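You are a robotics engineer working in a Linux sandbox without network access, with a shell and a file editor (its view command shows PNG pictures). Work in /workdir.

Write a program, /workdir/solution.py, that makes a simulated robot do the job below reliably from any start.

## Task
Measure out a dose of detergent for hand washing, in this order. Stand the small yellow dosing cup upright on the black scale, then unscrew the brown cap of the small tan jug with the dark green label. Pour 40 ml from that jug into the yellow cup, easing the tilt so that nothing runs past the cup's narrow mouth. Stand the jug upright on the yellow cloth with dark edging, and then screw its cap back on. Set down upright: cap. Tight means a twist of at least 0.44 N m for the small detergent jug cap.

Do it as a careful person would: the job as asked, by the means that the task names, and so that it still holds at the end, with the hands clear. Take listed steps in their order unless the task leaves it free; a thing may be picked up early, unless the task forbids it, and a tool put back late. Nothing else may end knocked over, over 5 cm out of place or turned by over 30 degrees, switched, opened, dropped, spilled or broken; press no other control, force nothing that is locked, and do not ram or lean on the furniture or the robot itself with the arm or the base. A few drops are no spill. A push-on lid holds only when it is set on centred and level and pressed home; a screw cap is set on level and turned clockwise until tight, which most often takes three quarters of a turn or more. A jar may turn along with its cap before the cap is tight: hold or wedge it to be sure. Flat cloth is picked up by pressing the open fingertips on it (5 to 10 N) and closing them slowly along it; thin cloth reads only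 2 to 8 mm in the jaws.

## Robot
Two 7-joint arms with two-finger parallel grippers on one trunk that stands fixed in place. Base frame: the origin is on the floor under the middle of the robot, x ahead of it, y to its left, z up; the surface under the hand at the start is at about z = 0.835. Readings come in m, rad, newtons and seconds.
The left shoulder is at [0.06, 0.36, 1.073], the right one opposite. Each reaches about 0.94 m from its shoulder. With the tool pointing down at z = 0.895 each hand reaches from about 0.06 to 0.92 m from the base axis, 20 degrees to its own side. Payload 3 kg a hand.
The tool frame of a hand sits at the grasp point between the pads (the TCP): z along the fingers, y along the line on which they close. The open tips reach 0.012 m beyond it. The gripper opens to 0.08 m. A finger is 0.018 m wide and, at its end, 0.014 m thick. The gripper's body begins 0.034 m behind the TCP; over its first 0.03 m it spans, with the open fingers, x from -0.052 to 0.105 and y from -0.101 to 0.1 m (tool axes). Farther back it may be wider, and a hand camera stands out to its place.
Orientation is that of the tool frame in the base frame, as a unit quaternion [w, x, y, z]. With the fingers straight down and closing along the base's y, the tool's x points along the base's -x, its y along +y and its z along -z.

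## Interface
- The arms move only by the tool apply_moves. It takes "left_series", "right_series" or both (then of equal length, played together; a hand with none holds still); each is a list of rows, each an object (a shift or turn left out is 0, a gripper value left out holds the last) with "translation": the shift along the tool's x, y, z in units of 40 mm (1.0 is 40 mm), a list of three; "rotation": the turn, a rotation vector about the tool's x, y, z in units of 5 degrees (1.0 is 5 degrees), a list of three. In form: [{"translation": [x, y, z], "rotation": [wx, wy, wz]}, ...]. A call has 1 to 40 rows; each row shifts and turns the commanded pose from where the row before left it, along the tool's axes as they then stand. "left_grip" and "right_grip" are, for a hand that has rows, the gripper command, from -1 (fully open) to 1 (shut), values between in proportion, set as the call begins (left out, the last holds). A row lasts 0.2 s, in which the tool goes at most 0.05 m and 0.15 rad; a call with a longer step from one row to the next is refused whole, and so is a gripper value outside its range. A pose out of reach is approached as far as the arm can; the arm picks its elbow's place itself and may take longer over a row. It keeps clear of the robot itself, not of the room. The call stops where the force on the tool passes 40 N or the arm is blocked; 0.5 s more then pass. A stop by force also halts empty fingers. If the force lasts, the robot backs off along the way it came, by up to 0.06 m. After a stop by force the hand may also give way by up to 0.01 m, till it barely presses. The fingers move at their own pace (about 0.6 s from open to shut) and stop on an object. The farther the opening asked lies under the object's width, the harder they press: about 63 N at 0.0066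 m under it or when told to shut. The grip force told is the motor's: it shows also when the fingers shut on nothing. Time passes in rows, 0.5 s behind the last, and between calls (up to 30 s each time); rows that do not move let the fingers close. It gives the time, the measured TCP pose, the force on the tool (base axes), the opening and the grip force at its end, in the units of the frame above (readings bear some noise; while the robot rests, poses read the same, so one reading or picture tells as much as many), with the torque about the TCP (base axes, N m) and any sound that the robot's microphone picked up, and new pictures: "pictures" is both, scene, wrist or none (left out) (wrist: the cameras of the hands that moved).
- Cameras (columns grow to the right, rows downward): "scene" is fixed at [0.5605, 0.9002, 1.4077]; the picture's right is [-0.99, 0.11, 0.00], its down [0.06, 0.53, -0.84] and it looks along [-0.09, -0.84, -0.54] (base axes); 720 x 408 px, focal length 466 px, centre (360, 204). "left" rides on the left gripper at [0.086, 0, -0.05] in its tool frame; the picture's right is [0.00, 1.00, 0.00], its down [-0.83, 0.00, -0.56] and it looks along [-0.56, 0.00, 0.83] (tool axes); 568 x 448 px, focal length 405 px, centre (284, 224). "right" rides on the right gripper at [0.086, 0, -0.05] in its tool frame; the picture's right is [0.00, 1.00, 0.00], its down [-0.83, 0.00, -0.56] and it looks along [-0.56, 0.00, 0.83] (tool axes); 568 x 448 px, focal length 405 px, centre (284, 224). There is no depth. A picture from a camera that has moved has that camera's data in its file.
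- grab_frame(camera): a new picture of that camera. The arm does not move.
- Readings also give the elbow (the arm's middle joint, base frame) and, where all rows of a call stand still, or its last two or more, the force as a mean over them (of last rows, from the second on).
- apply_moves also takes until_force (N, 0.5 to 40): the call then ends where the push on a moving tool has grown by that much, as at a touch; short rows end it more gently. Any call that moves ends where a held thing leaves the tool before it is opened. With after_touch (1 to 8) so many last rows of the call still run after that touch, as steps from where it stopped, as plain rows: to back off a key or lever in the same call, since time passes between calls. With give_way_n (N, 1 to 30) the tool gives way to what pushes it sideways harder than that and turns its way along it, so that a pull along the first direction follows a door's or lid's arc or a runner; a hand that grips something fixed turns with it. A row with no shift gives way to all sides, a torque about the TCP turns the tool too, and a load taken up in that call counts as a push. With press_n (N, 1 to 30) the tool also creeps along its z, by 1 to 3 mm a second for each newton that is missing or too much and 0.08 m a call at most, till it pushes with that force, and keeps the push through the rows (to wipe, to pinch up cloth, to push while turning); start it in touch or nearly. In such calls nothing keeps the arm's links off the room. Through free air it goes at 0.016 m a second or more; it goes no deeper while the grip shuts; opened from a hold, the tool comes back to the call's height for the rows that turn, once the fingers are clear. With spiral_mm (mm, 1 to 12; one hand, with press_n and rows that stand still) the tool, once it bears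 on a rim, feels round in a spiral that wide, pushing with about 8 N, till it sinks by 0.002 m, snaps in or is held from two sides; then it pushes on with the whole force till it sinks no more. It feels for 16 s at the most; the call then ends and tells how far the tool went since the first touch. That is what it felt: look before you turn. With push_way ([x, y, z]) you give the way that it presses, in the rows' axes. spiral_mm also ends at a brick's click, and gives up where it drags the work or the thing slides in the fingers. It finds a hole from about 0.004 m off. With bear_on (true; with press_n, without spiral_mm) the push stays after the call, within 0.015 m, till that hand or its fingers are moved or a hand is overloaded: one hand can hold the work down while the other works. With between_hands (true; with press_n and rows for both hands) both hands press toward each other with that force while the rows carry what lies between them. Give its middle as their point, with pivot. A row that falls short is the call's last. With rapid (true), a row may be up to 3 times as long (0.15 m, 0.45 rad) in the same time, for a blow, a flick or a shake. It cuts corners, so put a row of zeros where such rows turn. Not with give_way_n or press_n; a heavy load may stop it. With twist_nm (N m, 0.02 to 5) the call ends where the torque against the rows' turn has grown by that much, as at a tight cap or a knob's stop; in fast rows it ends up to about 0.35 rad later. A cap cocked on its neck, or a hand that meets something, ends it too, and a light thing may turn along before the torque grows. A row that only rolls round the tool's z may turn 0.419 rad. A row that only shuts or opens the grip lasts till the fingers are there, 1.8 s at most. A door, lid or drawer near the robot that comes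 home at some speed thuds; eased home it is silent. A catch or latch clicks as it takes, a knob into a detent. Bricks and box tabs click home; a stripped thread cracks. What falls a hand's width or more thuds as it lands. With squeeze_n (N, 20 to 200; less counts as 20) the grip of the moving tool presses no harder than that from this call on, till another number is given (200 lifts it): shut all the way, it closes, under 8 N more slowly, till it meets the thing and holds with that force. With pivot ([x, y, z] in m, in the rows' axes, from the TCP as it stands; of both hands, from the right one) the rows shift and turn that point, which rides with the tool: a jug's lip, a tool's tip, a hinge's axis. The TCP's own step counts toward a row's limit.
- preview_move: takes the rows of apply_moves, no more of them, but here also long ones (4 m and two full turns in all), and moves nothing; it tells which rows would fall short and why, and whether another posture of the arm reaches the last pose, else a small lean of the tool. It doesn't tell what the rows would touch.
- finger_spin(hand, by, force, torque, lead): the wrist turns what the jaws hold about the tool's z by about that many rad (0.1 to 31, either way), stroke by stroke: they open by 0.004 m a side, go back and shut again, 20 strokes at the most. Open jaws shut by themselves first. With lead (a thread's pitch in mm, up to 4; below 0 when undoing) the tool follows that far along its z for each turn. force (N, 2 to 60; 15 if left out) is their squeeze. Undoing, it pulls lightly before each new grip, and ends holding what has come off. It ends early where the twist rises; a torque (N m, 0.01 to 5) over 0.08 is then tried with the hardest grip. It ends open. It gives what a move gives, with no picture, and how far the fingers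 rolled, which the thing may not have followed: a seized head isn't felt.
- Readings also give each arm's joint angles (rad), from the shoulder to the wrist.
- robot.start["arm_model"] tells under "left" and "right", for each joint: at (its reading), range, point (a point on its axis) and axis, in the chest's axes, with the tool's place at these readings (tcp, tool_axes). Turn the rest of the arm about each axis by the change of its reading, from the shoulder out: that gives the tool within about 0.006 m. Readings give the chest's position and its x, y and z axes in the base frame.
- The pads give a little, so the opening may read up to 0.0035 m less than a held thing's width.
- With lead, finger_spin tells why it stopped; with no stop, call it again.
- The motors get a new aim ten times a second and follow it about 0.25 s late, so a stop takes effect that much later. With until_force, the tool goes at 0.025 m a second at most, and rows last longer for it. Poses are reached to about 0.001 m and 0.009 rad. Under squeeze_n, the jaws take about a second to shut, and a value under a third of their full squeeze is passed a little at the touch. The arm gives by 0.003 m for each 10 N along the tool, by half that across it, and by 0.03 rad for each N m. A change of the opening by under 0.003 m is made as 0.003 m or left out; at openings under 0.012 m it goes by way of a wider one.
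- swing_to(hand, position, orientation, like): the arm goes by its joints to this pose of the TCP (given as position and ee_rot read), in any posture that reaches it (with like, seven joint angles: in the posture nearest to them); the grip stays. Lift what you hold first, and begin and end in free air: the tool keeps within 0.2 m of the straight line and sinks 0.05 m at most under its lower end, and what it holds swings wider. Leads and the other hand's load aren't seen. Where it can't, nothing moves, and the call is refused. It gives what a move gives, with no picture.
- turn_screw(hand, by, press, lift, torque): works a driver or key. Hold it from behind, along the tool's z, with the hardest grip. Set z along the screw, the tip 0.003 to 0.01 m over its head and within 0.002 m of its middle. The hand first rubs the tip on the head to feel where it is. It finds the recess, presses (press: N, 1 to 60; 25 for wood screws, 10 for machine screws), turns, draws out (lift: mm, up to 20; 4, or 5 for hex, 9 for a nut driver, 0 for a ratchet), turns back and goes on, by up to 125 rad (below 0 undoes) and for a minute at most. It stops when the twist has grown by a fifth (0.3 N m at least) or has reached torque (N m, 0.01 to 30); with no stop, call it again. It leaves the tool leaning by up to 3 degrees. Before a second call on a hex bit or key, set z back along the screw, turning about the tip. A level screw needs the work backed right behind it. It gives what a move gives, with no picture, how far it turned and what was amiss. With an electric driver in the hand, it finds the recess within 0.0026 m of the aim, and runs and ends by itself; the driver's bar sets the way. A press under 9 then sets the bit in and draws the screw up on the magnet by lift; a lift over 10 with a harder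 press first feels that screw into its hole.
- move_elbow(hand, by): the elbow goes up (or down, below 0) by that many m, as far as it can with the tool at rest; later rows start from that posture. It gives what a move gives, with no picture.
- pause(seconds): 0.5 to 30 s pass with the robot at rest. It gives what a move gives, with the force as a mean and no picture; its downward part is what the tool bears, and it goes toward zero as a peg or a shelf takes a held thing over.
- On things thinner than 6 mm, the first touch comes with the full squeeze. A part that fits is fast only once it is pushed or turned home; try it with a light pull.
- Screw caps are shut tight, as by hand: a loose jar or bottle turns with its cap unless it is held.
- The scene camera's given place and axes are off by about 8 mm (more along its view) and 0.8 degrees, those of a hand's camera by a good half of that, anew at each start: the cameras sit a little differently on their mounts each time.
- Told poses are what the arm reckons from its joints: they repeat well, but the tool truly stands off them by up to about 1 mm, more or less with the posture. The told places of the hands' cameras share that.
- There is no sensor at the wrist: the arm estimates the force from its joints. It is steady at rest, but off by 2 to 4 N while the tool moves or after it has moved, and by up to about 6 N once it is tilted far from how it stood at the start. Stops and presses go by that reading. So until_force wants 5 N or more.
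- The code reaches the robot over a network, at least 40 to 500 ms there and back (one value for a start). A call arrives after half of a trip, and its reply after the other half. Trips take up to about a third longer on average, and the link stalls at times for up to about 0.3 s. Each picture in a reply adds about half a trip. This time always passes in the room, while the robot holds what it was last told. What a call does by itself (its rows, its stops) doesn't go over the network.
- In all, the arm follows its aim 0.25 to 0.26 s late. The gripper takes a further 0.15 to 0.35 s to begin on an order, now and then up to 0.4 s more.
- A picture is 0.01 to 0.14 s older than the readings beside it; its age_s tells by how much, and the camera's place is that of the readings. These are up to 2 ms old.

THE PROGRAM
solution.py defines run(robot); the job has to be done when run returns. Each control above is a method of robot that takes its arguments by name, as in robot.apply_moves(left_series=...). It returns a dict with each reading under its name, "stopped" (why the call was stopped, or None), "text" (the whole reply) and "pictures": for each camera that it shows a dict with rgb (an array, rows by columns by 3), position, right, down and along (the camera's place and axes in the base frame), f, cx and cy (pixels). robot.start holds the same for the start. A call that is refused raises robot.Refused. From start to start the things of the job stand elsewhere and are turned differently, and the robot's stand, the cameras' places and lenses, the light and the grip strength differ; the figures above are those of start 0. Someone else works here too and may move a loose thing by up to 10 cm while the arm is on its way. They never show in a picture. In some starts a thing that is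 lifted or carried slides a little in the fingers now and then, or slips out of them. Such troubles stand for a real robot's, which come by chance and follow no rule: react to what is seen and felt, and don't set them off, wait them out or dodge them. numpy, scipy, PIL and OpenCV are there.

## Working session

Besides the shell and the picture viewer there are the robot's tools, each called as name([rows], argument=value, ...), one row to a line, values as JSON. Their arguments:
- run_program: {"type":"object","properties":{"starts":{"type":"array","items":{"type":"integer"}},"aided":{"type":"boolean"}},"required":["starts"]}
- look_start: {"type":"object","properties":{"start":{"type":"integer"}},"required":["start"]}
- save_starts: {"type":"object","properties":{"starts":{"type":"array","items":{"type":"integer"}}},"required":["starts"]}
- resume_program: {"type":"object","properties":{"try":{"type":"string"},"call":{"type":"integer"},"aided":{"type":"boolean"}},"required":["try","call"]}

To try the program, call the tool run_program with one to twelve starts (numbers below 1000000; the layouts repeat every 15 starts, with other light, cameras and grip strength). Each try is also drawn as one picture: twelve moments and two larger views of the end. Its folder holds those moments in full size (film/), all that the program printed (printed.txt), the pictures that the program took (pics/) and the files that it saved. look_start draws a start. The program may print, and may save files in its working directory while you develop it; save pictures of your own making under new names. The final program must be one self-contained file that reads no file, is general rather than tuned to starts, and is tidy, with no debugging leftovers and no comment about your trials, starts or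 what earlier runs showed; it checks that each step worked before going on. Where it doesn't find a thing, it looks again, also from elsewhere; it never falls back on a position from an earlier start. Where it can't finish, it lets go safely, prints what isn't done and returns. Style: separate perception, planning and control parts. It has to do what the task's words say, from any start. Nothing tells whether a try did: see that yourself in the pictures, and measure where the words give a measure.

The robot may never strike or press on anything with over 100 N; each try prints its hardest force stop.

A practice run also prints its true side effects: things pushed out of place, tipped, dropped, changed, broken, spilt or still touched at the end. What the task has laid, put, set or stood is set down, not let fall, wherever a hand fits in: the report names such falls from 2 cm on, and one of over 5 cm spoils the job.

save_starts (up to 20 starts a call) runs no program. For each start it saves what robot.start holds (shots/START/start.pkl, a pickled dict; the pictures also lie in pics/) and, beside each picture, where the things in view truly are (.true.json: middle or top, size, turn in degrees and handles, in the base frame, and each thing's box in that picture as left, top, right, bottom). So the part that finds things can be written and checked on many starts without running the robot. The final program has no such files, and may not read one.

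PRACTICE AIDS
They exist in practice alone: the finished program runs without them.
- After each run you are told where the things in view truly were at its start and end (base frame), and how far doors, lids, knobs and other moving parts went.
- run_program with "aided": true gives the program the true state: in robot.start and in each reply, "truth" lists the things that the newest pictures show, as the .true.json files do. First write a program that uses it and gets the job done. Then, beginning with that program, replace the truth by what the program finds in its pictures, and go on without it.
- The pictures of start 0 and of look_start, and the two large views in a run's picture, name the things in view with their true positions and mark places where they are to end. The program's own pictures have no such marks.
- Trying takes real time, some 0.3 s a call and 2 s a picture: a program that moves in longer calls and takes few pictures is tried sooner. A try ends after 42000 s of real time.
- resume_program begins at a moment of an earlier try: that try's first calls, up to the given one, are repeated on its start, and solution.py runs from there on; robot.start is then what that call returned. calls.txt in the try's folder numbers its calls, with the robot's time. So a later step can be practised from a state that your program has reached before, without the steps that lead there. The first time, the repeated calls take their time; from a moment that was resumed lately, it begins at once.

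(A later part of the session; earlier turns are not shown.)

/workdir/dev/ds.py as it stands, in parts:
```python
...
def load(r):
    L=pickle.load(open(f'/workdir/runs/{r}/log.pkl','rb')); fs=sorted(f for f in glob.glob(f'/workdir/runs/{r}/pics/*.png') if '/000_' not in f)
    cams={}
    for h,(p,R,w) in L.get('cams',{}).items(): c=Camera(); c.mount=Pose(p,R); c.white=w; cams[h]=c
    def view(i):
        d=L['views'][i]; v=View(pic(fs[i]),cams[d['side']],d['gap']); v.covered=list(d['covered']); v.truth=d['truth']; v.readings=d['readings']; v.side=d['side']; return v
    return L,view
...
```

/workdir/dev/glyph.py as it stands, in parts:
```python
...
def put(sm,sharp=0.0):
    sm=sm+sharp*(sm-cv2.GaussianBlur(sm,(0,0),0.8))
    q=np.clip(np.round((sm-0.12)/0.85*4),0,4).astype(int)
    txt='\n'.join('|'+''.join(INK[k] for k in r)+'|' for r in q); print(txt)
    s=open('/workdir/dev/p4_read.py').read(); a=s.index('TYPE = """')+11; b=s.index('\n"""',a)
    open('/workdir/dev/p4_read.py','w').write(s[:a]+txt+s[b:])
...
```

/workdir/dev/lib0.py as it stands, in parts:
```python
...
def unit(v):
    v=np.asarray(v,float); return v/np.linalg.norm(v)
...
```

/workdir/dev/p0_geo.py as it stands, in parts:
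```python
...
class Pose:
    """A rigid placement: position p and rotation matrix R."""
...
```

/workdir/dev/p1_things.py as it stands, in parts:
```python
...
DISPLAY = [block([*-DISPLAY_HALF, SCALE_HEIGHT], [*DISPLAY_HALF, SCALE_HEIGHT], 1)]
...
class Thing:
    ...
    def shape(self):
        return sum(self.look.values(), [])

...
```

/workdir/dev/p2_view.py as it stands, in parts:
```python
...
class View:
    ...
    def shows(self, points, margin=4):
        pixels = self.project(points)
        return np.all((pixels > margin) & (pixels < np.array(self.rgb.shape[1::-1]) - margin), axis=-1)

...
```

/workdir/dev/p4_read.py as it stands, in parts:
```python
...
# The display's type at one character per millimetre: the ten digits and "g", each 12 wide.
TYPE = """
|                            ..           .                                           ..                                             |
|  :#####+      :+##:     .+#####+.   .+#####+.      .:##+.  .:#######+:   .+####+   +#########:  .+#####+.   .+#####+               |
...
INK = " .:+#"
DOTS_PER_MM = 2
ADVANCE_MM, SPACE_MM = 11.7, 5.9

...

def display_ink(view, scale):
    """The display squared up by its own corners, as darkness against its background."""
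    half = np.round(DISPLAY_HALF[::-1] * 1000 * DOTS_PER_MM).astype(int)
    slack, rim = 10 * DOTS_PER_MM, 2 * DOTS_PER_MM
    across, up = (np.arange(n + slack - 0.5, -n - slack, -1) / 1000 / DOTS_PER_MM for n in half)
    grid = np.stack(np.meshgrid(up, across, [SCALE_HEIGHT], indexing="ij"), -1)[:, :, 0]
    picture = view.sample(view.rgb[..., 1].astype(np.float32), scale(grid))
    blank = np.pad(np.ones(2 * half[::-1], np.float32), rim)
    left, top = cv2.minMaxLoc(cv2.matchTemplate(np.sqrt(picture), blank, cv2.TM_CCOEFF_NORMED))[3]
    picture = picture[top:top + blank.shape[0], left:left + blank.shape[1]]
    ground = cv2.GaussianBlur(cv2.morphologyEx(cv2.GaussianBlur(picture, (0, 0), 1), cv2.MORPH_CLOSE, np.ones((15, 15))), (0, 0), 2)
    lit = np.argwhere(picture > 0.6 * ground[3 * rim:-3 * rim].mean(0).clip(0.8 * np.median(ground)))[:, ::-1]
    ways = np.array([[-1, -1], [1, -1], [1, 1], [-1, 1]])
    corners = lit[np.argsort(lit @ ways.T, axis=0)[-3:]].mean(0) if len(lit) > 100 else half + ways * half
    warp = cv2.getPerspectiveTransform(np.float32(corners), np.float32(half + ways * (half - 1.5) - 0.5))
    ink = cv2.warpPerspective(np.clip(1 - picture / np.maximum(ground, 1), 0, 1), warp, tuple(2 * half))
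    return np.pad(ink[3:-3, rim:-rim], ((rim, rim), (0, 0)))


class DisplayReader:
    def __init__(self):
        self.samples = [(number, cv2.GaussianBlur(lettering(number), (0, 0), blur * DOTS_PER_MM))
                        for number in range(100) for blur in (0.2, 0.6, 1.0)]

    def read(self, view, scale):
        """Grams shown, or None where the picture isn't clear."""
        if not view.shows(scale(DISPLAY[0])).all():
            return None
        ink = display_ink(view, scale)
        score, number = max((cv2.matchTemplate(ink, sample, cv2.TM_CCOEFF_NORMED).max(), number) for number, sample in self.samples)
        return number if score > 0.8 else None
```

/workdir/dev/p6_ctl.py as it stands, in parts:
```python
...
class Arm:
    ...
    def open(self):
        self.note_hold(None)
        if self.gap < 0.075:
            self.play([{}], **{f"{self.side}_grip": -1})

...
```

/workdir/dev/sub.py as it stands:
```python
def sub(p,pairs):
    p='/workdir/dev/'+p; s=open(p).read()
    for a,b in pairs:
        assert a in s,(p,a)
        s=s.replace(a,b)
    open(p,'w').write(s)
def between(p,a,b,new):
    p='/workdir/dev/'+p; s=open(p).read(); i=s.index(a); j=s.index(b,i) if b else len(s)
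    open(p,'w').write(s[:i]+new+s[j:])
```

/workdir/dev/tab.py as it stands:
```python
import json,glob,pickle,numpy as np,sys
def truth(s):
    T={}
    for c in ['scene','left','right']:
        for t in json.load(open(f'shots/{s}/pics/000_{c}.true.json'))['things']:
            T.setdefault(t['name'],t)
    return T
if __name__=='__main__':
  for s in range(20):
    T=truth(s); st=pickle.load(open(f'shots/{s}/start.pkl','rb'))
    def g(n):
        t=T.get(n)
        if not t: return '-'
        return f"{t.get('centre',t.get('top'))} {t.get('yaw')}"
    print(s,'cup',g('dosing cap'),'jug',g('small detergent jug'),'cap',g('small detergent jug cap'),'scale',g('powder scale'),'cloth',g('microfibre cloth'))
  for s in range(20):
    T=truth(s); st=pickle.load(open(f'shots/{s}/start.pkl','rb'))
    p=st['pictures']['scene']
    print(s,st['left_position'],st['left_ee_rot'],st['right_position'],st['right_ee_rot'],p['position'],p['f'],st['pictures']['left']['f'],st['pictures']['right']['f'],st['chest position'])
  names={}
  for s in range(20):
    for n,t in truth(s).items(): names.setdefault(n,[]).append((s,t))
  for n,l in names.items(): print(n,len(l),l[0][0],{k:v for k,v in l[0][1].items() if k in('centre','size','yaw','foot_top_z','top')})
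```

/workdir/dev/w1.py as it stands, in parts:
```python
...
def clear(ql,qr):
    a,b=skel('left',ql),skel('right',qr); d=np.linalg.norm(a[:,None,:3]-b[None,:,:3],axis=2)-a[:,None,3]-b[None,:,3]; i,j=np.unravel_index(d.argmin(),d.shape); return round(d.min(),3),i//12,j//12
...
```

```bash
cd /workdir/dev; cat p7_job.py
```

```text
DOSE_ML, DOSE_SLACK_ML, GRAMS_PER_ML = 40, 3, 1.05
CAP_TWIST = 0.6  # N m, a safe way past tight
THREAD_MM = 3
ATTEMPTS = 5


class Job:
    """The steps of the job. Each looks at how things stand, so it can be begun again after a trouble."""

    def __init__(self, robot):
        self.left, self.right = Arm(robot, "left"), Arm(robot, "right")
        self.scale = Thing("scale", SCALE_LOOK)
        self.jug = Thing("jug", SHUT_JUG_LOOK, SHUT_JUG_GRIP)
        self.cup = Thing("cup", CUP_LOOK, CUP_GRIP, side_lean=86)
        self.cap = Thing("cap", CAP_LOOK, CAP_GRIP, side_lean=100)
        self.cloth = None
        self.reader = DisplayReader()
        self.dosing, self.tilt = None, 0

    # ------------------------------------------------------------------------ looking

    def room_for(self, thing):
        things = [self.jug, self.cup] + [self.cap] * (not self.cap_is_on)
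        return Room(self.scale.pose, self.cloth, [other for other in things if other is not thing and other.located])

    def make_way_for(self, arm):
        """Park the other hand, unless it holds the jug."""
        other = self.right if arm is self.left else self.left
        if other.held is not self.jug:
            other.park()

    def search(self, arm, name, last, finder):
        """Look about the place where a thing was last, then along the counter. Gives the find and the pictures."""
        self.make_way_for(arm)
        for place in ([last.p, last.p] if last else []) + SEARCH_PLACES:
            views = [arm.look_from(pose) for pose in looks_around(arm.side, place)]
            found = finder(views, place, 0.2)
            if found:
                return found, views
        raise Trouble(f"the {name} wasn't found")

    def seek(self, arm, thing):
        thing.pose, views = self.search(arm, thing.name, thing.pose, lambda views, *area: find(views, thing, *area))
        thing.located = True
        return views

    def seek_cloth(self):
        self.cloth, _ = self.search(self.right, "cloth", self.cloth, find_cloth)

    def locate(self, arm, thing):
        """Make sure that a thing's pose is known; the scale is checked in the same pictures as the cup."""
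        if not thing.located:
            views = self.seek(arm, thing)
            if thing is self.cup and views[1].shows(self.scale.pose(PAN_AT), 80) and not self.recognise(views, self.scale):
                self.seek(arm, self.scale)
        if thing is self.jug and thing.pose.lean > 20:
            raise Trouble("the jug doesn't stand upright")

    @staticmethod
    def recognise(views, thing, spread=None):
        """Make a thing's pose exact; gives whether it is seen about where it should be."""
        seen = confirm(views, thing.look, thing.pose, level_spread(thing, thing.pose) if spread is None else spread)
        thing.pose, thing.located = seen or thing.pose, seen is not None
        return thing.located

    def close_in(self, arm, thing, plan):
        """Go toward a grip and keep looking at the thing on the way. Gives the last stretch, for the thing as it then lies."""
        for _ in range(4):
            self.locate(arm, thing)
            hovers, stretch = ([thing.pose.inv() @ pose for pose in poses] for poses in plan())
            for hover in hovers:
                (arm.travel if hover is hovers[0] else arm.move)(thing.pose @ hover)
                if not self.recognise([arm.look()], thing):
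                    break
            else:
                return [thing.pose @ pose for pose in stretch]
            arm.withdraw()
        raise Trouble(f"the {thing.name} couldn't be made out from near by")

    def look_at_neck(self):
        """Make the jug's pose exact, and that of the cap if it sits on the neck. Gives the pictures, with the jug covered."""
        jug, cap = self.jug, self.cap
        views = [self.right.look_from(on_axis(jug.pose, SHUT_JUG_GRIP.z + height, azimuth)) for height, azimuth in ((0.11, 65), (0.08, 5))]
        on_neck = None if cap.holder else confirm(views, CAP_LOOK, jug.pose @ Pose(CAP_SEAT * UP), SITS_ON_NECK)
        cap.located = bool(cap.holder or on_neck)
        if on_neck:
            cap.pose = on_neck
            for view in views:
                view.cover(CAP, on_neck)
        seen = confirm(views, OPEN_JUG_LOOK, jug.pose, STANDS_LEANING)
        if seen is None:
            self.release_jug()
            raise Trouble("the jug isn't where the left hand should hold it")
        jug.pose = seen
        self.note_cap(on_neck is not None)
        for view in views:
            view.cover(JUG, seen)
        return views

    @property
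    def cap_is_on(self):
        return self.jug.look is SHUT_JUG_LOOK

    def note_cap(self, is_on):
        self.jug.look, self.jug.grip = (SHUT_JUG_LOOK, SHUT_JUG_GRIP) if is_on else (OPEN_JUG_LOOK, OPEN_JUG_GRIP)

    def cap_sits_within(self, height):
        """Whether the cap was seen level on the neck, at most this far above its seat."""
        on_jug = self.jug.pose.inv() @ self.cap.pose
        return on_jug.p[2] < CAP_SEAT + height and on_jug.lean < 8

    # ------------------------------------------------------------------------ handling the cup and the cap

    def fetch(self, arm, thing):
        way = self.close_in(arm, thing, lambda: approach_along(plan_pick(thing, arm.side, self.room_for(thing))))
        arm.take(thing, way, thing.grip)

    def set_down(self, arm, place):
        thing, room = arm.held, self.room_for(arm.held)
        put = plan_put(thing, place, arm.side, room)
        level = max(arm.pose.p[2], put.p[2]) + 0.018
        across = arm.pose.at_height(level), put.at_height(level)
        if room.is_open_between(*across):
            arm.move(*across, put.raised(0.018), pace=CARRY)
        else:
            arm.travel(put.raised(0.018))
        if abs(tool_angles(put)[1] - 90) < 25:
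            arm.lower(put, force=5)
        else:
            arm.ease_to(put.raised(0.001))
        arm.withdraw()
        thing.located = False

    def stand(self, arm, thing, place):
        """Stand the cup or the cap upright on the place that a function gives, from wherever and however it lies."""
        for _ in range(5):
            if not arm.held:
                self.locate(arm, thing)
                if stands_at(thing.pose, place()):
                    return
                self.fetch(arm, thing)
            self.set_down(arm, place())
        raise Trouble(f"the {thing.name} wouldn't stay upright in its place")

    # ------------------------------------------------------------------------ handling the jug

    def jug_stands_at(self, place):
        return stands_at(self.jug.pose, place, 0.02) and abs(wrap(self.jug.pose.yaw - place.yaw)) < 8

    def bring_jug_to(self, place):
        """Carry and turn the jug by its top, in as many goes as the wrist needs."""
        left, jug = self.left, self.jug
        for _ in range(4):
            if self.jug_stands_at(place):
                return
            self.make_way_for(left)
            left.take(jug, self.close_in(left, jug, lambda: approach_along(plan_top_grip(jug, place, self.room_for(jug)))), jug.grip)
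            azimuth = tool_angles(left.pose)[0]
            swing = jug_swing(azimuth, place.yaw - jug.pose.yaw)
            turning = [on_axis(place, jug.grip.z, azimuth + share * swing) for share in (0, 0.5, 1)]
            level = max(left.pose.p[2], turning[0].p[2]) + 0.036
            left.move(left.pose.at_height(level), turning[0].at_height(level), *(pose.raised(0.02) for pose in turning[1:]), pace=CARRY)
            left.lower(turning[-1], force=7)
            left.withdraw()
            jug.pose = standing(jug.pose.p, place.p[2], jug.pose.yaw)
        raise Trouble("the jug couldn't be turned into place")

    def hold_jug(self, place=None):
        """Have the jug in the left hand by its flanks: at this place, or else wherever the hand can get at them."""
        left, jug = self.left, self.jug

        def is_ready():
            return self.jug_stands_at(place) if place else flanks_are_open(jug.pose, self.room_for(jug))

        for _ in range(4):
            if left.grip is FLANK_GRIP:
                return
            self.make_way_for(left)
            self.locate(left, jug)
            if not is_ready():
                self.bring_jug_to(place or opening_place(self.scale.pose, self.cloth))
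            way = self.close_in(left, jug, lambda: approach_flanks(jug.pose))
            if is_ready():
                left.take(jug, way, FLANK_GRIP)
        raise Trouble("the jug didn't stay where it could be held")

    def release_jug(self):
        self.make_way_for(self.left)
        self.left.withdraw()
        self.jug.located = False

    def carry_jug(self, goal, height):
        """Carry the jug by its flanks till it hangs this far above a goal."""
        if self.right.held:
            self.right.travel(cap_aside(self.cloth))
        route = [*jug_route(self.jug.pose, goal, self.cup.pose), goal.raised(height)]
        self.left.move(*(pose @ self.jug.in_holder.inv() for pose in route), pace=BRIMFUL)

    def lift_jug_aside(self):
        self.hold_jug()
        place = waiting_place(self.scale.pose)
        if self.jug.pose.gap(place.raised(0.018))[0] > 0.01:
            self.carry_jug(place, 0.018)

    def tilt_to(self, tilt):
        """Each tilt goes on from the goal of the last, so that small steps add up."""
        left = self.left
        tilts = np.linspace(self.tilt, tilt, 1 + max(1, int(np.ceil(abs(tilt - self.tilt) / 2.5))))[1:]
        poses = [pouring_tool(t, self.cup.pose, self.scale.pose, self.jug.in_holder) for t in tilts]
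        start, self.tilt = left.goal if self.tilt and left.pose.gap(left.goal)[0] < 0.008 else left.pose, tilt
        stopped = left.follow(poses, TILTING, start)
        if stopped or left.pose.gap(left.goal)[0] > 0.008:
            self.tilt = self.jug.pose.lean
            raise Trouble(f"the jug didn't follow its tilt. {stopped}")

    # ------------------------------------------------------------------------ pouring

    def take_up_watch(self):
        """Put the right camera where it reads the scale."""
        for pose in watching_poses(self.scale.pose):
            with suppress(FellShort):
                self.right.travel(pose.shifted([-0.02, -0.1, 0]))
                self.right.move(pose)
            if self.reader.read(self.right.look(), self.scale.pose) is not None:
                return
        self.scale.located = self.cup.located = False
        raise Trouble("the display can't be read")

    def weigh(self):
        """The weight once it has come to rest, and the last picture."""
        last = None
        for _ in range(8):
            view = self.right.look()
            weight = self.reader.read(view, self.scale.pose)
            if weight is not None and weight == last:
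                return weight, view
            last = weight
            self.left.wait(1.5)
        raise Trouble("the display doesn't come to rest")

    def aim_holds(self, view):
        """Whether the cup stands where it did and the jug sits in the jaws as it did; if it has slid, that is noted."""
        cup = confirm([view], CUP_LOOK, self.cup.pose, STANDS_ROUND)
        if cup is None or cup.apart(self.cup.pose) > 0.012:
            self.cup.located = False
            raise Trouble("the cup isn't seen where it was put")
        jug = confirm([view], OPEN_JUG_LOOK, self.jug.pose, IN_JAWS, self.left.pose)
        if jug is None or np.linalg.norm(jug(POUR_POINT) - self.jug.pose(POUR_POINT)) < 0.007 and jug.gap(self.jug.pose)[1] < 2.5:
            return True
        self.jug.pose = jug
        return False

    def pour_on(self):
        """Ease the tilt up till the dose is on its way or something is amiss, then tilt back till the stream stops."""
        dosing = self.dosing
        while not dosing.is_enough and dosing.tilt < dosing.LAST_TILT:
            self.tilt_to(dosing.next_tilt())
            view = self.right.look()
            weight = self.reader.read(view, self.scale.pose)
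            if not dosing.is_plausible(weight):
                break
            dosing.note(weight)
            if not dosing.is_enough and not self.aim_holds(view):
                break
        self.tilt_to(max(self.tilt - dosing.EASE_BACK, dosing.FIRST_TILT))

    # ------------------------------------------------------------------------ handling the cap on the neck

    def grip_cap_on_neck(self):
        crown = Pose(self.cap.pose(CAP_GRIP.z * UP), self.jug.pose.R)
        self.right.shut_on("cap", approach_along(on_axis(crown, 0, 5))[1], CAP_GRIP)

    def take_cap_off(self):
        right, cap = self.right, self.cap
        self.grip_cap_on_neck()
        if not any("come off" in right.spin(-9, torque=1.5, lead_mm=-THREAD_MM) for _ in range(3)):
            raise Trouble("the cap didn't come off")
        cap.pose = right.pose @ Pose(CAP_GRIP.z * UP, tool_axes(0))
        right.note_hold(cap, CAP_GRIP)
        if not right.ease_to(backed_off(right.pose, 0.025), force=12):
            right.withdraw()
            raise Trouble("the cap still hangs on the neck")
        self.note_cap(False)
        right.travel(cap_aside(self.cloth))

    def set_cap_on_neck(self):
        right, cap = self.right, self.cap
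        self.look_at_neck()
        right.move(on_axis(self.jug.pose, NECK_TOP + 0.015, 5, cap.in_holder), within=0.002)
        right.lower(on_axis(self.jug.pose, CAP_SEAT + 0.004, 5, cap.in_holder))
        if not self.cap_sits_within(0.007):
            right.play([{}] * 3, press_n=8, spiral_mm=6, push_way=(-cap.in_holder.R[:, 2]).tolist())
        self.leave_cap_on_neck()

    def tighten_cap(self):
        self.grip_cap_on_neck()
        self.right.play([{}] * 3, press_n=8)
        if not any("rose to the torque" in self.right.spin(12, CAP_TWIST, THREAD_MM) for _ in range(3)):
            raise Trouble("the cap doesn't get tight")
        self.leave_cap_on_neck()

    def leave_cap_on_neck(self):
        self.right.withdraw()
        self.look_at_neck()
        if not self.cap_is_on:
            raise Trouble("the cap isn't seen on the neck")

    # ------------------------------------------------------------------------ the steps

    def survey(self):
        views = []
        for arm in (self.right, self.left):
            self.make_way_for(arm)
            own = [arm.look_from(camera_at(*spot)) for spot in OVERVIEW[arm.side]]
            arm.camera.calibrate(own)
            views += own
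        for thing in (self.scale, self.jug, self.cup):
            thing.pose = find(views, thing, *WORKSPACE)
            thing.located = thing.pose is not None
            if not thing.located:
                self.seek(self.left, thing)
        self.cloth = find_cloth(views, *WORKSPACE)
        if self.cloth is None:
            self.seek_cloth()

    def cup_onto_scale(self):
        self.make_way_for(self.left)
        self.stand(self.left, self.cup, lambda: Pose(self.scale.pose(PAN_AT)))

    def unscrew(self):
        if self.right.held:
            return
        self.hold_jug(opening_place(self.scale.pose, self.cloth))
        self.look_at_neck()
        if self.cap_is_on:
            self.take_cap_off()
        elif self.cap.pose is None:
            self.note_cap(True)
            raise Trouble("the cap isn't seen on the jug")

    def set_cap_aside(self):
        self.lift_jug_aside()
        self.stand(self.right, self.cap, lambda: cap_place(self.scale.pose, self.cloth))

    def pour(self):
        for thing in (self.scale, self.cup):
            self.locate(self.right, thing)
        if not stands_at(self.cup.pose, Pose(self.scale.pose(PAN_AT))):
            self.left.put_down()
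            self.cup_onto_scale()
        self.lift_jug_aside()
        self.left.command("move_elbow", hand="left", by=0.15)
        self.tilt_to(Dosing.FIRST_TILT)
        self.take_up_watch()
        for _ in range(8):
            weight, view = self.weigh()
            self.dosing = self.dosing or Dosing(DOSE_ML * GRAMS_PER_ML, weight)
            self.dosing.note_halt(weight)
            if self.dosing.is_enough:
                break
            self.aim_holds(view)
            self.pour_on()
        self.tilt_to(0)
        self.dosing.note_halt(self.weigh()[0])
        if self.dosing.poured < (DOSE_ML - DOSE_SLACK_ML) * GRAMS_PER_ML:
            raise Trouble(f"only {self.dosing.poured} g have come out")

    def jug_onto_cloth(self):
        """The cap is picked up first, since the jug would leave the hand no room for that."""
        left, right, jug = self.left, self.right, self.jug
        self.lift_jug_aside()
        self.seek_cloth()
        if not right.held:
            self.locate(right, self.cap)
            if self.cap.pose.lean > 10:
                self.set_cap_aside()
            self.fetch(right, self.cap)
        place = resting_place(self.cloth)
        self.carry_jug(place, 0.018)
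        left.lower(place @ jug.in_holder.inv(), force=7)
        left.open()
        views = self.look_at_neck()
        left.take(jug, [jug.pose @ SIDE_GRIP], FLANK_GRIP)
        if not self.jug_stands_at(place) or not cloth_lies_there(views, self.cloth):
            raise Trouble("the jug didn't stand upright on the cloth")

    def screw_cap_on(self):
        place = resting_place(self.cloth)
        if not self.right.held and self.jug_stands_at(place):
            self.hold_jug(place)
            self.look_at_neck()
        if not self.cap_is_on:
            if not (self.right.held and self.left.held and self.jug_stands_at(place)):
                self.jug_onto_cloth()
            self.set_cap_on_neck()
        if self.cap_sits_within(0.008):
            self.tighten_cap()
            if self.cap_sits_within(0.004):
                return
        self.take_cap_off()
        raise Trouble("the cap sat askew")

    def check_result(self):
        """See with free hands that jug and cup stand as they should, and put them right if they don't."""
        self.release_jug()
        self.locate(self.left, self.jug)
        self.bring_jug_to(resting_place(self.cloth))
        self.cup.located = False
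        self.cup_onto_scale()

    # ------------------------------------------------------------------------ troubles

    def recover(self):
        """Bring the hands to a state from which any step can begin."""
        if self.left.grip is FLANK_GRIP and self.tilt:
            self.tilt_to(0)
        self.tilt = 0
        if self.left.held is self.jug and self.left.grip is not FLANK_GRIP:
            self.left.put_down()
            self.jug.located = False
        for arm in (self.right, self.left):
            if not arm.held:
                arm.withdraw()

    def attempt(self, step):
        """Do a step, with new tries after troubles; gives whether it is done."""
        for count in range(ATTEMPTS):
            try:
                if count:
                    self.recover()
                step()
                return True
            except Trouble as trouble:
                print(f"Trouble: {trouble}")
        return False

    def let_go(self):
        """Set down whatever is still held, and take the hands away."""
        with suppress(Trouble):
            self.recover()
            self.make_way_for(self.left)
        for arm in (self.left, self.right):
            with suppress(Trouble):
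                if arm.held is self.cap:
                    self.set_down(arm, cap_place(self.scale.pose, self.cloth))
            with suppress(Trouble):
                arm.put_down()
                arm.park()


def run(robot):
    job = Job(robot)
    to_do = {
        "find the things": job.survey,
        "stand the cup on the scale": job.cup_onto_scale,
        "unscrew the cap": job.unscrew,
        "set the cap down upright": job.set_cap_aside,
        f"pour {DOSE_ML} ml": job.pour,
        "stand the jug on the cloth": job.jug_onto_cloth,
        "screw the cap back on": job.screw_cap_on,
        "check the result": job.check_result,
    }
    for name, step in list(to_do.items()):
        if not job.attempt(step):
            break
        del to_do[name]
    job.let_go()
    if job.dosing:
        poured = job.dosing.poured / GRAMS_PER_ML
        print(f"The scale shows {job.dosing.poured} g more than with the empty cup: {poured:.1f} ml.")
        if poured > DOSE_ML + DOSE_SLACK_ML:
            to_do[f"keep the dose to {DOSE_ML} ml"] = None
    print("Not done: " + "; ".join(to_do) + "." if to_do else "The job is done.")
```

```bash
cd /workdir/dev; cat ds.py; python3 - <<'E'
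import pickle,numpy as np,cv2
D=pickle.load(open('/tmp/inks.pkl','rb'))
from collections import Counter
print(Counter(r for r,n,k in D))
rows=[]
for run in ('021_start10','019_start10','021_start4','019_start4'):
    seen={}
    for r,n,k in D:
        if r==run: seen.setdefault(n,k)
    ims=[]
    for n in sorted(seen):
        im=np.clip(seen[n]*400,0,255).astype(np.uint8).copy(); im[:, -1]=128; im[-1]=128
        cv2.putText(im,str(n),(0,50),0,0.35,255); ims.append(im)
    while len(ims)%12: ims.append(0*ims[0])
    rows+= [np.hstack(ims[i:i+12]) for i in range(0,len(ims),12)]
cv2.imwrite('/workdir/view/a.png',np.vstack(rows))
E
```

```text
import sys,glob,pickle,json,time,os
sys.path.insert(0,'/workdir/dev')
for f in sorted(glob.glob('/workdir/dev/p[0-9]_*.py')): exec(compile(open(f).read(),f,'exec'))
from tab import truth as _truth
def pic(f):
    c=json.load(open(f[:-4]+'.json')); c['rgb']=cv2.imread(f)[...,::-1].copy(); return c
def survey(s,run='011'):
    out={}
    for h in('left','right'):
        cam=Camera(); vs=[View(pic(f),cam,0.08) for f in sorted(glob.glob(f'/workdir/runs/{run}_start{s}/pics/*_{h}.png'))]
        cf=f'/tmp/cal_{run}_{s}_{h}.pkl'
        if os.path.exists(cf): p,R,cam.white=pickle.load(open(cf,'rb')); cam.mount=Pose(p,R)
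        else: cam.calibrate(vs); pickle.dump((cam.mount.p,cam.mount.R,cam.white),open(cf,'wb'))
        out[h]=vs
    return out
def poses(T):
    o={}
    if 'dosing cap' in T: o['cup']=standing(T['dosing cap']['centre'],T['dosing cap']['foot_top_z'][0])
    if 'small detergent jug' in T:
        j=T['small detergent jug']; o['jug']=standing(np.array(j['centre'])-0.018*heading(j['yaw']),j['foot_top_z'][0],j['yaw'])
    if 'small detergent jug cap' in T: c=T['small detergent jug cap']; o['cap']=standing(c['centre'],c['foot_top_z'][0])
    if 'powder scale' in T: o['scale']=standing(T['powder scale']['centre'],COUNTER_Z,T['powder scale']['yaw']+90)@Pose([-0.085,0,0])
    if 'microfibre cloth' in T: o['cloth']=standing(T['microfibre cloth']['centre'],COUNTER_Z)
    return o
def start_poses(s):
    os.chdir('/workdir'); return poses(_truth(s%15))
def draw(v,items,z=2,crop=True,pad=15):
    im=cv2.resize(v.rgb,None,fx=z,fy=z,interpolation=cv2.INTER_CUBIC); allp=[]
    for shape,pose,col in items:
        o=[(q+0.5)*z-0.5 for q in v.outlines(shape,pose)]; allp+=o
        m=paint(o,im.shape[:2]); im[(m-cv2.erode(m,np.ones((3,3))))>0]=col
    if crop:
        P=np.vstack(allp); lo=np.maximum(P.min(0)-pad*z,0).astype(int); hi=np.maximum(P.max(0)+pad*z,lo+5).astype(int); im=im[lo[1]:hi[1],lo[0]:hi[0]]
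    return im
def sheet(ims,out='/workdir/view/a.png',W=1900):
    rows=[];cur=[];w=0
    for i in ims:
        if i.size==0: continue
        if i.ndim==2: i=np.dstack([i]*3)
        if w+i.shape[1]>W and cur: rows.append(cur);cur=[];w=0
        cur.append(i[:,:W]);w+=i.shape[1]+2
    rows.append(cur); M=np.zeros((sum(max(i.shape[0] for i in r)+2 for r in rows),W,3),np.uint8);y=0
    for r in rows:
        x=0
        for i in r: M[y:y+i.shape[0],x:x+i.shape[1]]=i;x+=i.shape[1]+2
        y+=max(i.shape[0] for i in r)+2
    cv2.imwrite(out,M[...,::-1])

def err(a,b,yaw=False):
    if a is None: return '   none   '
    d=(a.p-b.p)*1e3
    return '(%.1f %.1f%s)'%(d[0],d[1],' %.1fd'%wrap(a.yaw-b.yaw) if yaw else '')

def load(r):
    L=pickle.load(open(f'/workdir/runs/{r}/log.pkl','rb')); fs=sorted(f for f in glob.glob(f'/workdir/runs/{r}/pics/*.png') if '/000_' not in f)
    cams={}
    for h,(p,R,w) in L.get('cams',{}).items(): c=Camera(); c.mount=Pose(p,R); c.white=w; cams[h]=c
    def view(i):
        d=L['views'][i]; v=View(pic(fs[i]),cams[d['side']],d['gap']); v.covered=list(d['covered']); v.truth=d['truth']; v.readings=d['readings']; v.side=d['side']; return v
    return L,view
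def tool(readings,h): return Pose(readings[h+'_position'],Rotation.from_quat(np.roll(readings[h+'_ee_rot'],-1)).as_matrix())
Counter({'021_start10': 123, '019_start4': 70, '019_start10': 69, '021_start4': 67})
```

View /workdir/view/a.png

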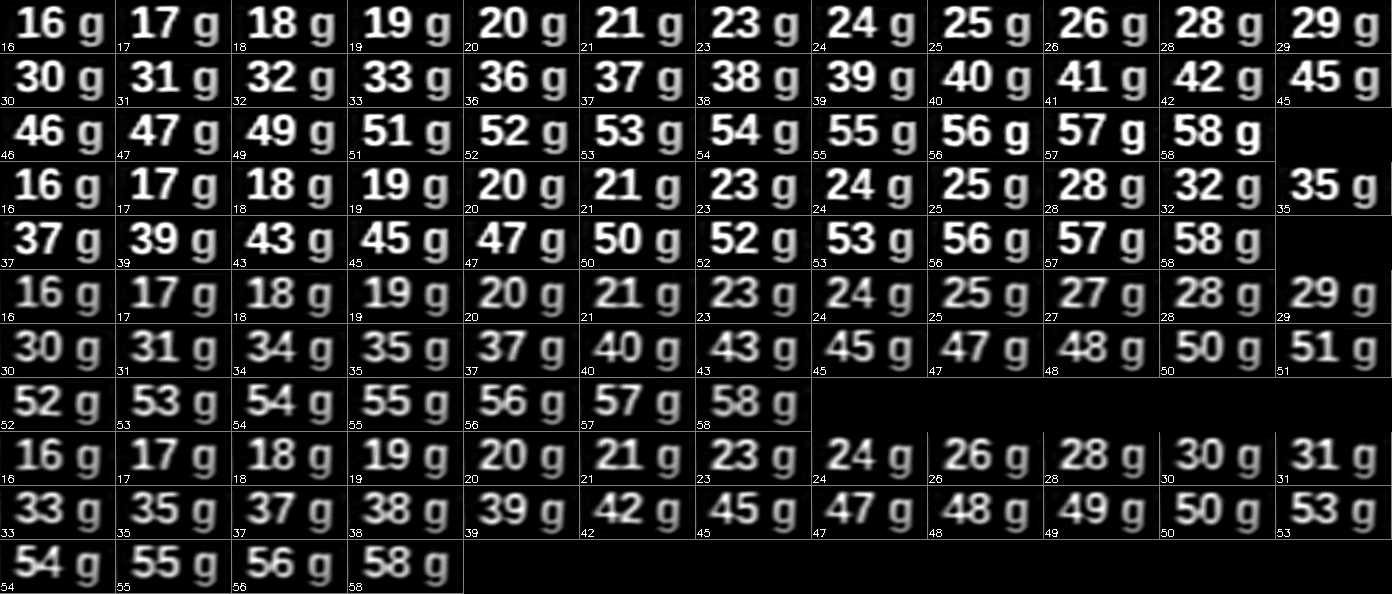

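```bash
cd /workdir/dev; cat > glyph3.py <<'E'
import pickle,numpy as np,cv2
D=[(r,n,np.pad(k,8)) for r,n,k in pickle.load(open('/tmp/inks.pkl','rb'))]
seen={}; 
for r,n,k in D: seen.setdefault((r,n),k)
def peak(m):
    y,x=np.unravel_index(m.argmax(),m.shape); y=np.clip(y,1,m.shape[0]-2);x=np.clip(x,1,m.shape[1]-2)
    f=lambda a,b,c:0.5*(a-c)/(a-2*b+c)
    return x+f(*m[y,x-1:x+2]),y+f(*m[y-1:y+2,x])
def cut(k,x,y,w,h): return cv2.warpAffine(k,np.float32([[1,0,-x],[0,1,-y]]),(w,h),flags=cv2.INTER_CUBIC)
W,H=24,44
G=seen['021_start10',16][8+4:8+4+H,8+77:8+77+26]
for it in range(2):
    P={key:peak(cv2.matchTemplate(k,G,cv2.TM_CCOEFF_NORMED)) for key,k in seen.items()}
    G=np.mean([cut(k,*P[key],26,H)/np.percentile(cut(k,*P[key],26,H),97) for key,k in seen.items() if '10' in key[0][4:]],0).astype(np.float32)
off=-38.
T={}
for d in range(10):
    c=[cut(k,P[key][0]+off,P[key][1],W,H) for key,k in seen.items() if key[1]%10==d and '10' in key[0][4:]]
    T[d]=np.mean([x/np.percentile(x,95) for x in c],0).astype(np.float32)
for r in ('021_start10','019_start10','021_start4','019_start4'):
    u=[];t=[]
    for key,k in seen.items():
        if key[0]!=r: continue
        for L,d,o in((u,key[1]%10,off),(t,key[1]//10,off-24.5)):
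            x,y=peak(cv2.matchTemplate(cut(k,P[key][0]+o-5,P[key][1]-5,W+10,H+10),T[d],cv2.TM_CCOEFF_NORMED)); L.append((o+x-5,y-5))
    print(r,np.mean(u,0).round(1),np.std(u,0).round(1),np.mean(t,0).round(1),np.std(t,0).round(1),np.mean([P[k] for k in P if k[0]==r],0).round(1))
S=np.hstack([T[d] for d in range(10)]+[G[:,1:25]])
S=cv2.resize(S,None,fx=.5,fy=.5,interpolation=cv2.INTER_AREA)
S=S+1.0*(S-cv2.GaussianBlur(S,(0,0),0.8))
txt='\n'.join('|'+''.join(' .:+#'[int(np.clip(np.round(x*4-0.15),0,4))] for x in row)+'|' for row in S)
print(txt); open('/tmp/type.txt','w').write(txt)
E
python3 glyph3.py
```

```text
021_start10 [-38.1   0.1] [0.2 0.1] [-62.9   0.1] [0.3 0.2] [83.9 12. ]
019_start10 [-37.7  -0.1] [0.1 0.2] [-62.   -0.2] [0.3 0.3] [81.9 12. ]
021_start4 [-37.3   0. ] [0.2 0.2] [-61.5  -0. ] [0.4 0.2] [82.1 12.1]
019_start4 [-37.   -0.1] [0.2 0.2] [-61.1  -0.2] [0.4 0.3] [82.1 12.1]
|                                                                                                                                    |
|    .:+++:.      .:+:.      .:++::.    .:++++:.        :++:.  .:+++++++:    .:+++:.  .++####++++   .:+##+:.    ..:++:.              |
|   :######+.   .+###+.    .:######+.  .+######+.      .###+. .:########+   :######+. :##########  .+#######:  .+######:.            |
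|  .+##++###:  .+####+.  ..:###+++##+ .+###++###+     .+###+. .:##+:::::.  .+##+++##+ .::::::+### .+##+:::##+ .:###++###:            |
|..:##:  .+#+..+#####+.  .:+##:  .+##.:###.  .+##     :####+. .:#+.       .:##:   :+:        .+#+ .+##.   +## :+##.  .+#+   ..:.   . |
|..+#+.   +##..:..:+#+.  ..:+:    +## .::.    +##    .+####+. .:#+.       .+#+.              :#+. :+##.   :## :##+.   +##  :+###+++++|
| .+#+.   +##     .+#+.          .+##        .+#+   .:##:+#+. .:#+:..:.   .+#+.             :##+  .:##:  .+#+ :##+.   :## :+########+|
| .+#+.   +##     .+#+.         .:##+      .:+#+:   :++::+#+.  :#######+. .+##+++#+:       .+#+:   .:##+++#+. .+#+.   +## +##+. .+##+|
| .+#+.   +##     .+#+.         :##+.     :###+.    ++: .:#+. .+########+ .+########:      :##:     .+#####:  .+##:  :+## +##:   .+#+|
| .+#+.   +##     .+#+.  .    .:###:      :####:. .:++   :#+.  :++:. .+## .+##+:::##+     .+#+.     :##+++#+:  :+######## +##:   .+#+|
| .+#+.   :##     .+#+.  .   .+##+.  .     .:+##+ :++:   :#+.         :## .+#+.   :##     :##+.  ..+##:  .+##   :######## +##:   .+#+|
|.:+#+.   +##     .+#+.  :  .+##+.   :        :## :##+::++##+         :+# :+#+.   :##.    +##:   .:+#+.   :##     ....:++ +##:   .+#+|
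|.:+#+.   +#+.    .+#+.  +..:##+.    ::::.    :## :##########.. ..    :+#.:+#+.   :##.   .+#+.   .:+#+.   :##         :++ +##:   .+#+|
|..:++.  .+#+     .:#+.  :::+#+.     ::##+.   :## .:::::++##+.:+#+.   :## .:++.   :##.   :+#+.   .:+#+.   :## .:::   .++: +##+   :##+|
|. .+#++++#+:  ...:+##:::..+##+::::::..+##+::+##+        :++. .+##+::++#+  .+#++::+#+   .:##:    ..+##+:.:+#+ .:##+::+#+. :###::++##+|
|.  :+#####: ..+######### .+#########  .+######+:.      .:#+.  .+######+..  .+#####+.   .+##:    :..:######+:...:######:  .:#####+++:|
|    .:+++:. ..:+++++::++ .:+++++++++   .:++++:. .       .::.   .:++++:. .   .:+++:.    .:++.    .  .:++++:. .  .:+++:.     .:::.:++:|
|                                                                                                                                .++:|
|                                                                                                                         .:+:   .++:|
|                                                                                                                         :+##+:++++.|
|                                                                                                                          .++###++. |
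|                                                                                                                              ..    |
```

```bash
cd /workdir/dev; sed -i 's/^off=-38\./off=-36./; s/^S=S+1.0/S[:,::12]*=0; S=S+0.7/' glyph3.py; python3 glyph3.py | head -4; python3 - <<'E'
from sub import *
txt='\n'.join(open('/tmp/type.txt').read().split('\n')[1:-1])
s=open('p4_read.py').read()
a=s.index('TYPE = """')+len('TYPE = """\n'); b=s.index('\n"""\nINK')
s=s[:a]+txt+s[b:]
a=s.index('ADVANCE_MM'); b=s.index('def display_ink')
s=s[:a]+'''DIGITS_LEFT_MM = (18, 30.2, 42.4)  # units, tens and hundreds, from the "g"


'''+s[b:]
s=s.replace("return np.pad(ink[3:-3, rim:-rim], ((rim, rim), (0, 0)))","return ink[3:-3, rim:-rim]")
a=s.index('class DisplayReader')
s=s[:a]+'''class DisplayReader:
    def __init__(self):
        sheet = np.array([[INK.index(c) for c in line.strip("|")] for line in TYPE.split("\\n")[1:-1]], np.float32)
        glyphs = [cv2.resize(glyph, None, fx=DOTS_PER_MM, fy=DOTS_PER_MM) for glyph in np.hsplit(sheet, 11)]
        blurs = (0.1, 0.5, 0.9)
        self.samples = [(k, cv2.GaussianBlur(glyph, (0, 0), blur * DOTS_PER_MM)) for k, glyph in enumerate(glyphs) for blur in blurs]
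        self.digits, self.unit = self.samples[:-len(blurs)], self.samples[-len(blurs):]

    @staticmethod
    def best_match(ink, samples):
        """Score, column and row, and number of the glyph that fits best."""
        return max((*cv2.minMaxLoc(cv2.matchTemplate(ink, sample, cv2.TM_CCOEFF_NORMED))[1::2], k) for k, sample in samples)

    def read(self, view, scale):
        """Grams shown, or None where the picture isn't clear."""
        if not view.shows(scale(DISPLAY[0])).all():
            return None
        (height, width), slack = self.unit[0][1].shape, 2 * DOTS_PER_MM
        ink = np.pad(display_ink(view, scale), ((2 * slack, 2 * slack), (50 * DOTS_PER_MM, slack)))
        score, (left, top), _ = self.best_match(ink[slack:-slack, ink.shape[1] * 2 // 3:], self.unit)
        text = ""
        for start in np.round(ink.shape[1] * 2 // 3 + left - np.array(DIGITS_LEFT_MM) * DOTS_PER_MM).astype(int):
            cell = ink[top:top + height + 2 * slack, start - slack:start + width + slack]
            if cell[:, 2 * slack:-2 * slack].max() < 0.4 * ink.max():
                break
            digit_score, _, digit = self.best_match(cell, self.digits)
            score, text = min(score, digit_score), str(digit) + text
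        return int(text) if text and score > 0.72 else None
'''
open('p4_read.py','w').write(s)
E
cat > t9.py <<'E'
exec(open('/workdir/dev/ds.py').read())
R=DisplayReader(); log=[]
bm=R.best_match
def spy(ink,samples):
    r=bm(ink,samples)
    log.append((r[0],r[0]-bm(ink,[s for s in samples if s[0]!=r[2]])[0] if len(samples)>5 else 9,r[2])); return r
R.best_match=spy
for r in sys.argv[1:]:
    L,view=load(r); S=[]; log.clear(); t=time.time()
    for k,(i,w,tl,tt,sc) in enumerate(L['reads']): S.append(R.read(view(i),Pose(*sc)))
    A=np.array(log); N=[s for s in S if s is not None]
    print(r,len(S),'none',S.count(None),'score',np.percentile(A[:,0],[0,10,50]).round(3),'margin',np.percentile(A[A[:,1]<9,1],[0,10,50]).round(3),'drops',[(a,b) for a,b in zip(N,N[1:]) if b<a or b>a+4],N[0],N[-1],'tight',A[A[:,1]<0.03,2][:8], round((time.time()-t)/len(S),3))
E
python3 t9.py 021_start10 019_start10 021_start4 019_start4; ls ../runs | tr '\n' ' '
```

```text
021_start10 [-36.2   0.1] [0.1 0.1] [-60.9   0.1] [0.3 0.2] [83.9 12. ]
019_start10 [-35.7  -0.1] [0.1 0.2] [-60.1  -0.2] [0.3 0.2] [81.9 12. ]
021_start4 [-35.3   0. ] [0.2 0.2] [-59.5  -0.1] [0.4 0.2] [82.1 12.1]
019_start4 [-35.   -0.1] [0.2 0.2] [-59.2  -0.2] [0.3 0.3] [82.1 12.1]
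021_start10 123 none 0 score [0.953 0.965 0.977] margin [0.109 0.124 0.17 ] drops [(19, 18), (19, 18), (20, 19)] 16 58 tight [] 0.04
019_start10 69 none 0 score [0.961 0.969 0.977] margin [0.111 0.12  0.186] drops [] 16 58 tight [] 0.04
021_start4 67 none 0 score [0.931 0.952 0.967] margin [0.087 0.11  0.201] drops [] 16 58 tight [] 0.04
019_start4 70 none 0 score [0.926 0.952 0.966] margin [0.086 0.114 0.194] drops [] 16 58 tight [] 0.041
002_start7 003_start2 004_start5 005_start5 006_start5 007_start5 008_start5 009_start5 010_start5 011_start0 011_start11 011_start13 011_start15 011_start4 011_start8 012_start0 012_start1 012_start11 012_start13 012_start2 012_start4 013_start0 013_start13 013_start2 013_start4 014_start1 014_start11 014_start13 014_start2 014_start3 014_start4 015_start2 016_start2 017_start2 018_start13 019_start10 019_start4 020_start4 021_start10 021_start4 
```

```bash
cd /workdir/dev; python3 - <<'E'
exec(open('/workdir/dev/ds.py').read())
for r in sorted(os.listdir('/workdir/runs')):
    try:
        L=pickle.load(open(f'/workdir/runs/{r}/log.pkl','rb')); print(r,len(L.get('reads',[])),len(L['reads'][0]) if L.get('reads') else None, end=' | ')
    except Exception as e: pass
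L,view=load('021_start10'); R=DisplayReader()
ims=[];S=[]
for k,(i,w,tl,tt,sc) in enumerate(L['reads']):
    S.append(R.read(view(i),Pose(*sc)))
    if len(S)>1 and S[-1]<S[-2]:
        for j in (k-1,k): ims.append(np.clip(display_ink(view(L['reads'][j][0]),Pose(*sc))*400,0,255).astype(np.uint8)); print('\n',S[j],L['reads'][j][2:4],end='')
sheet(ims,W=800)
E
```

```text
012_start0 0 None | 012_start1 0 None | 012_start11 0 None | 012_start13 0 None | 012_start2 0 None | 012_start4 0 None | 013_start0 0 None | 013_start13 0 None | 013_start2 0 None | 013_start4 0 None | 014_start1 0 None | 014_start11 0 None | 014_start13 0 None | 014_start2 0 None | 014_start3 0 None | 014_start4 0 None | 019_start10 69 5 | 019_start4 70 5 | 021_start10 123 5 | 021_start4 67 5 | 
 19 (65.99999999999991, 268.1)
 18 (70.24999999999991, 270.0)
 19 (70.49999999999991, 271.6)
 18 (70.74999999999991, 273.3)
 20 (71.74999999999991, 280.1)
 19 (71.99999999999991, 281.8)
```

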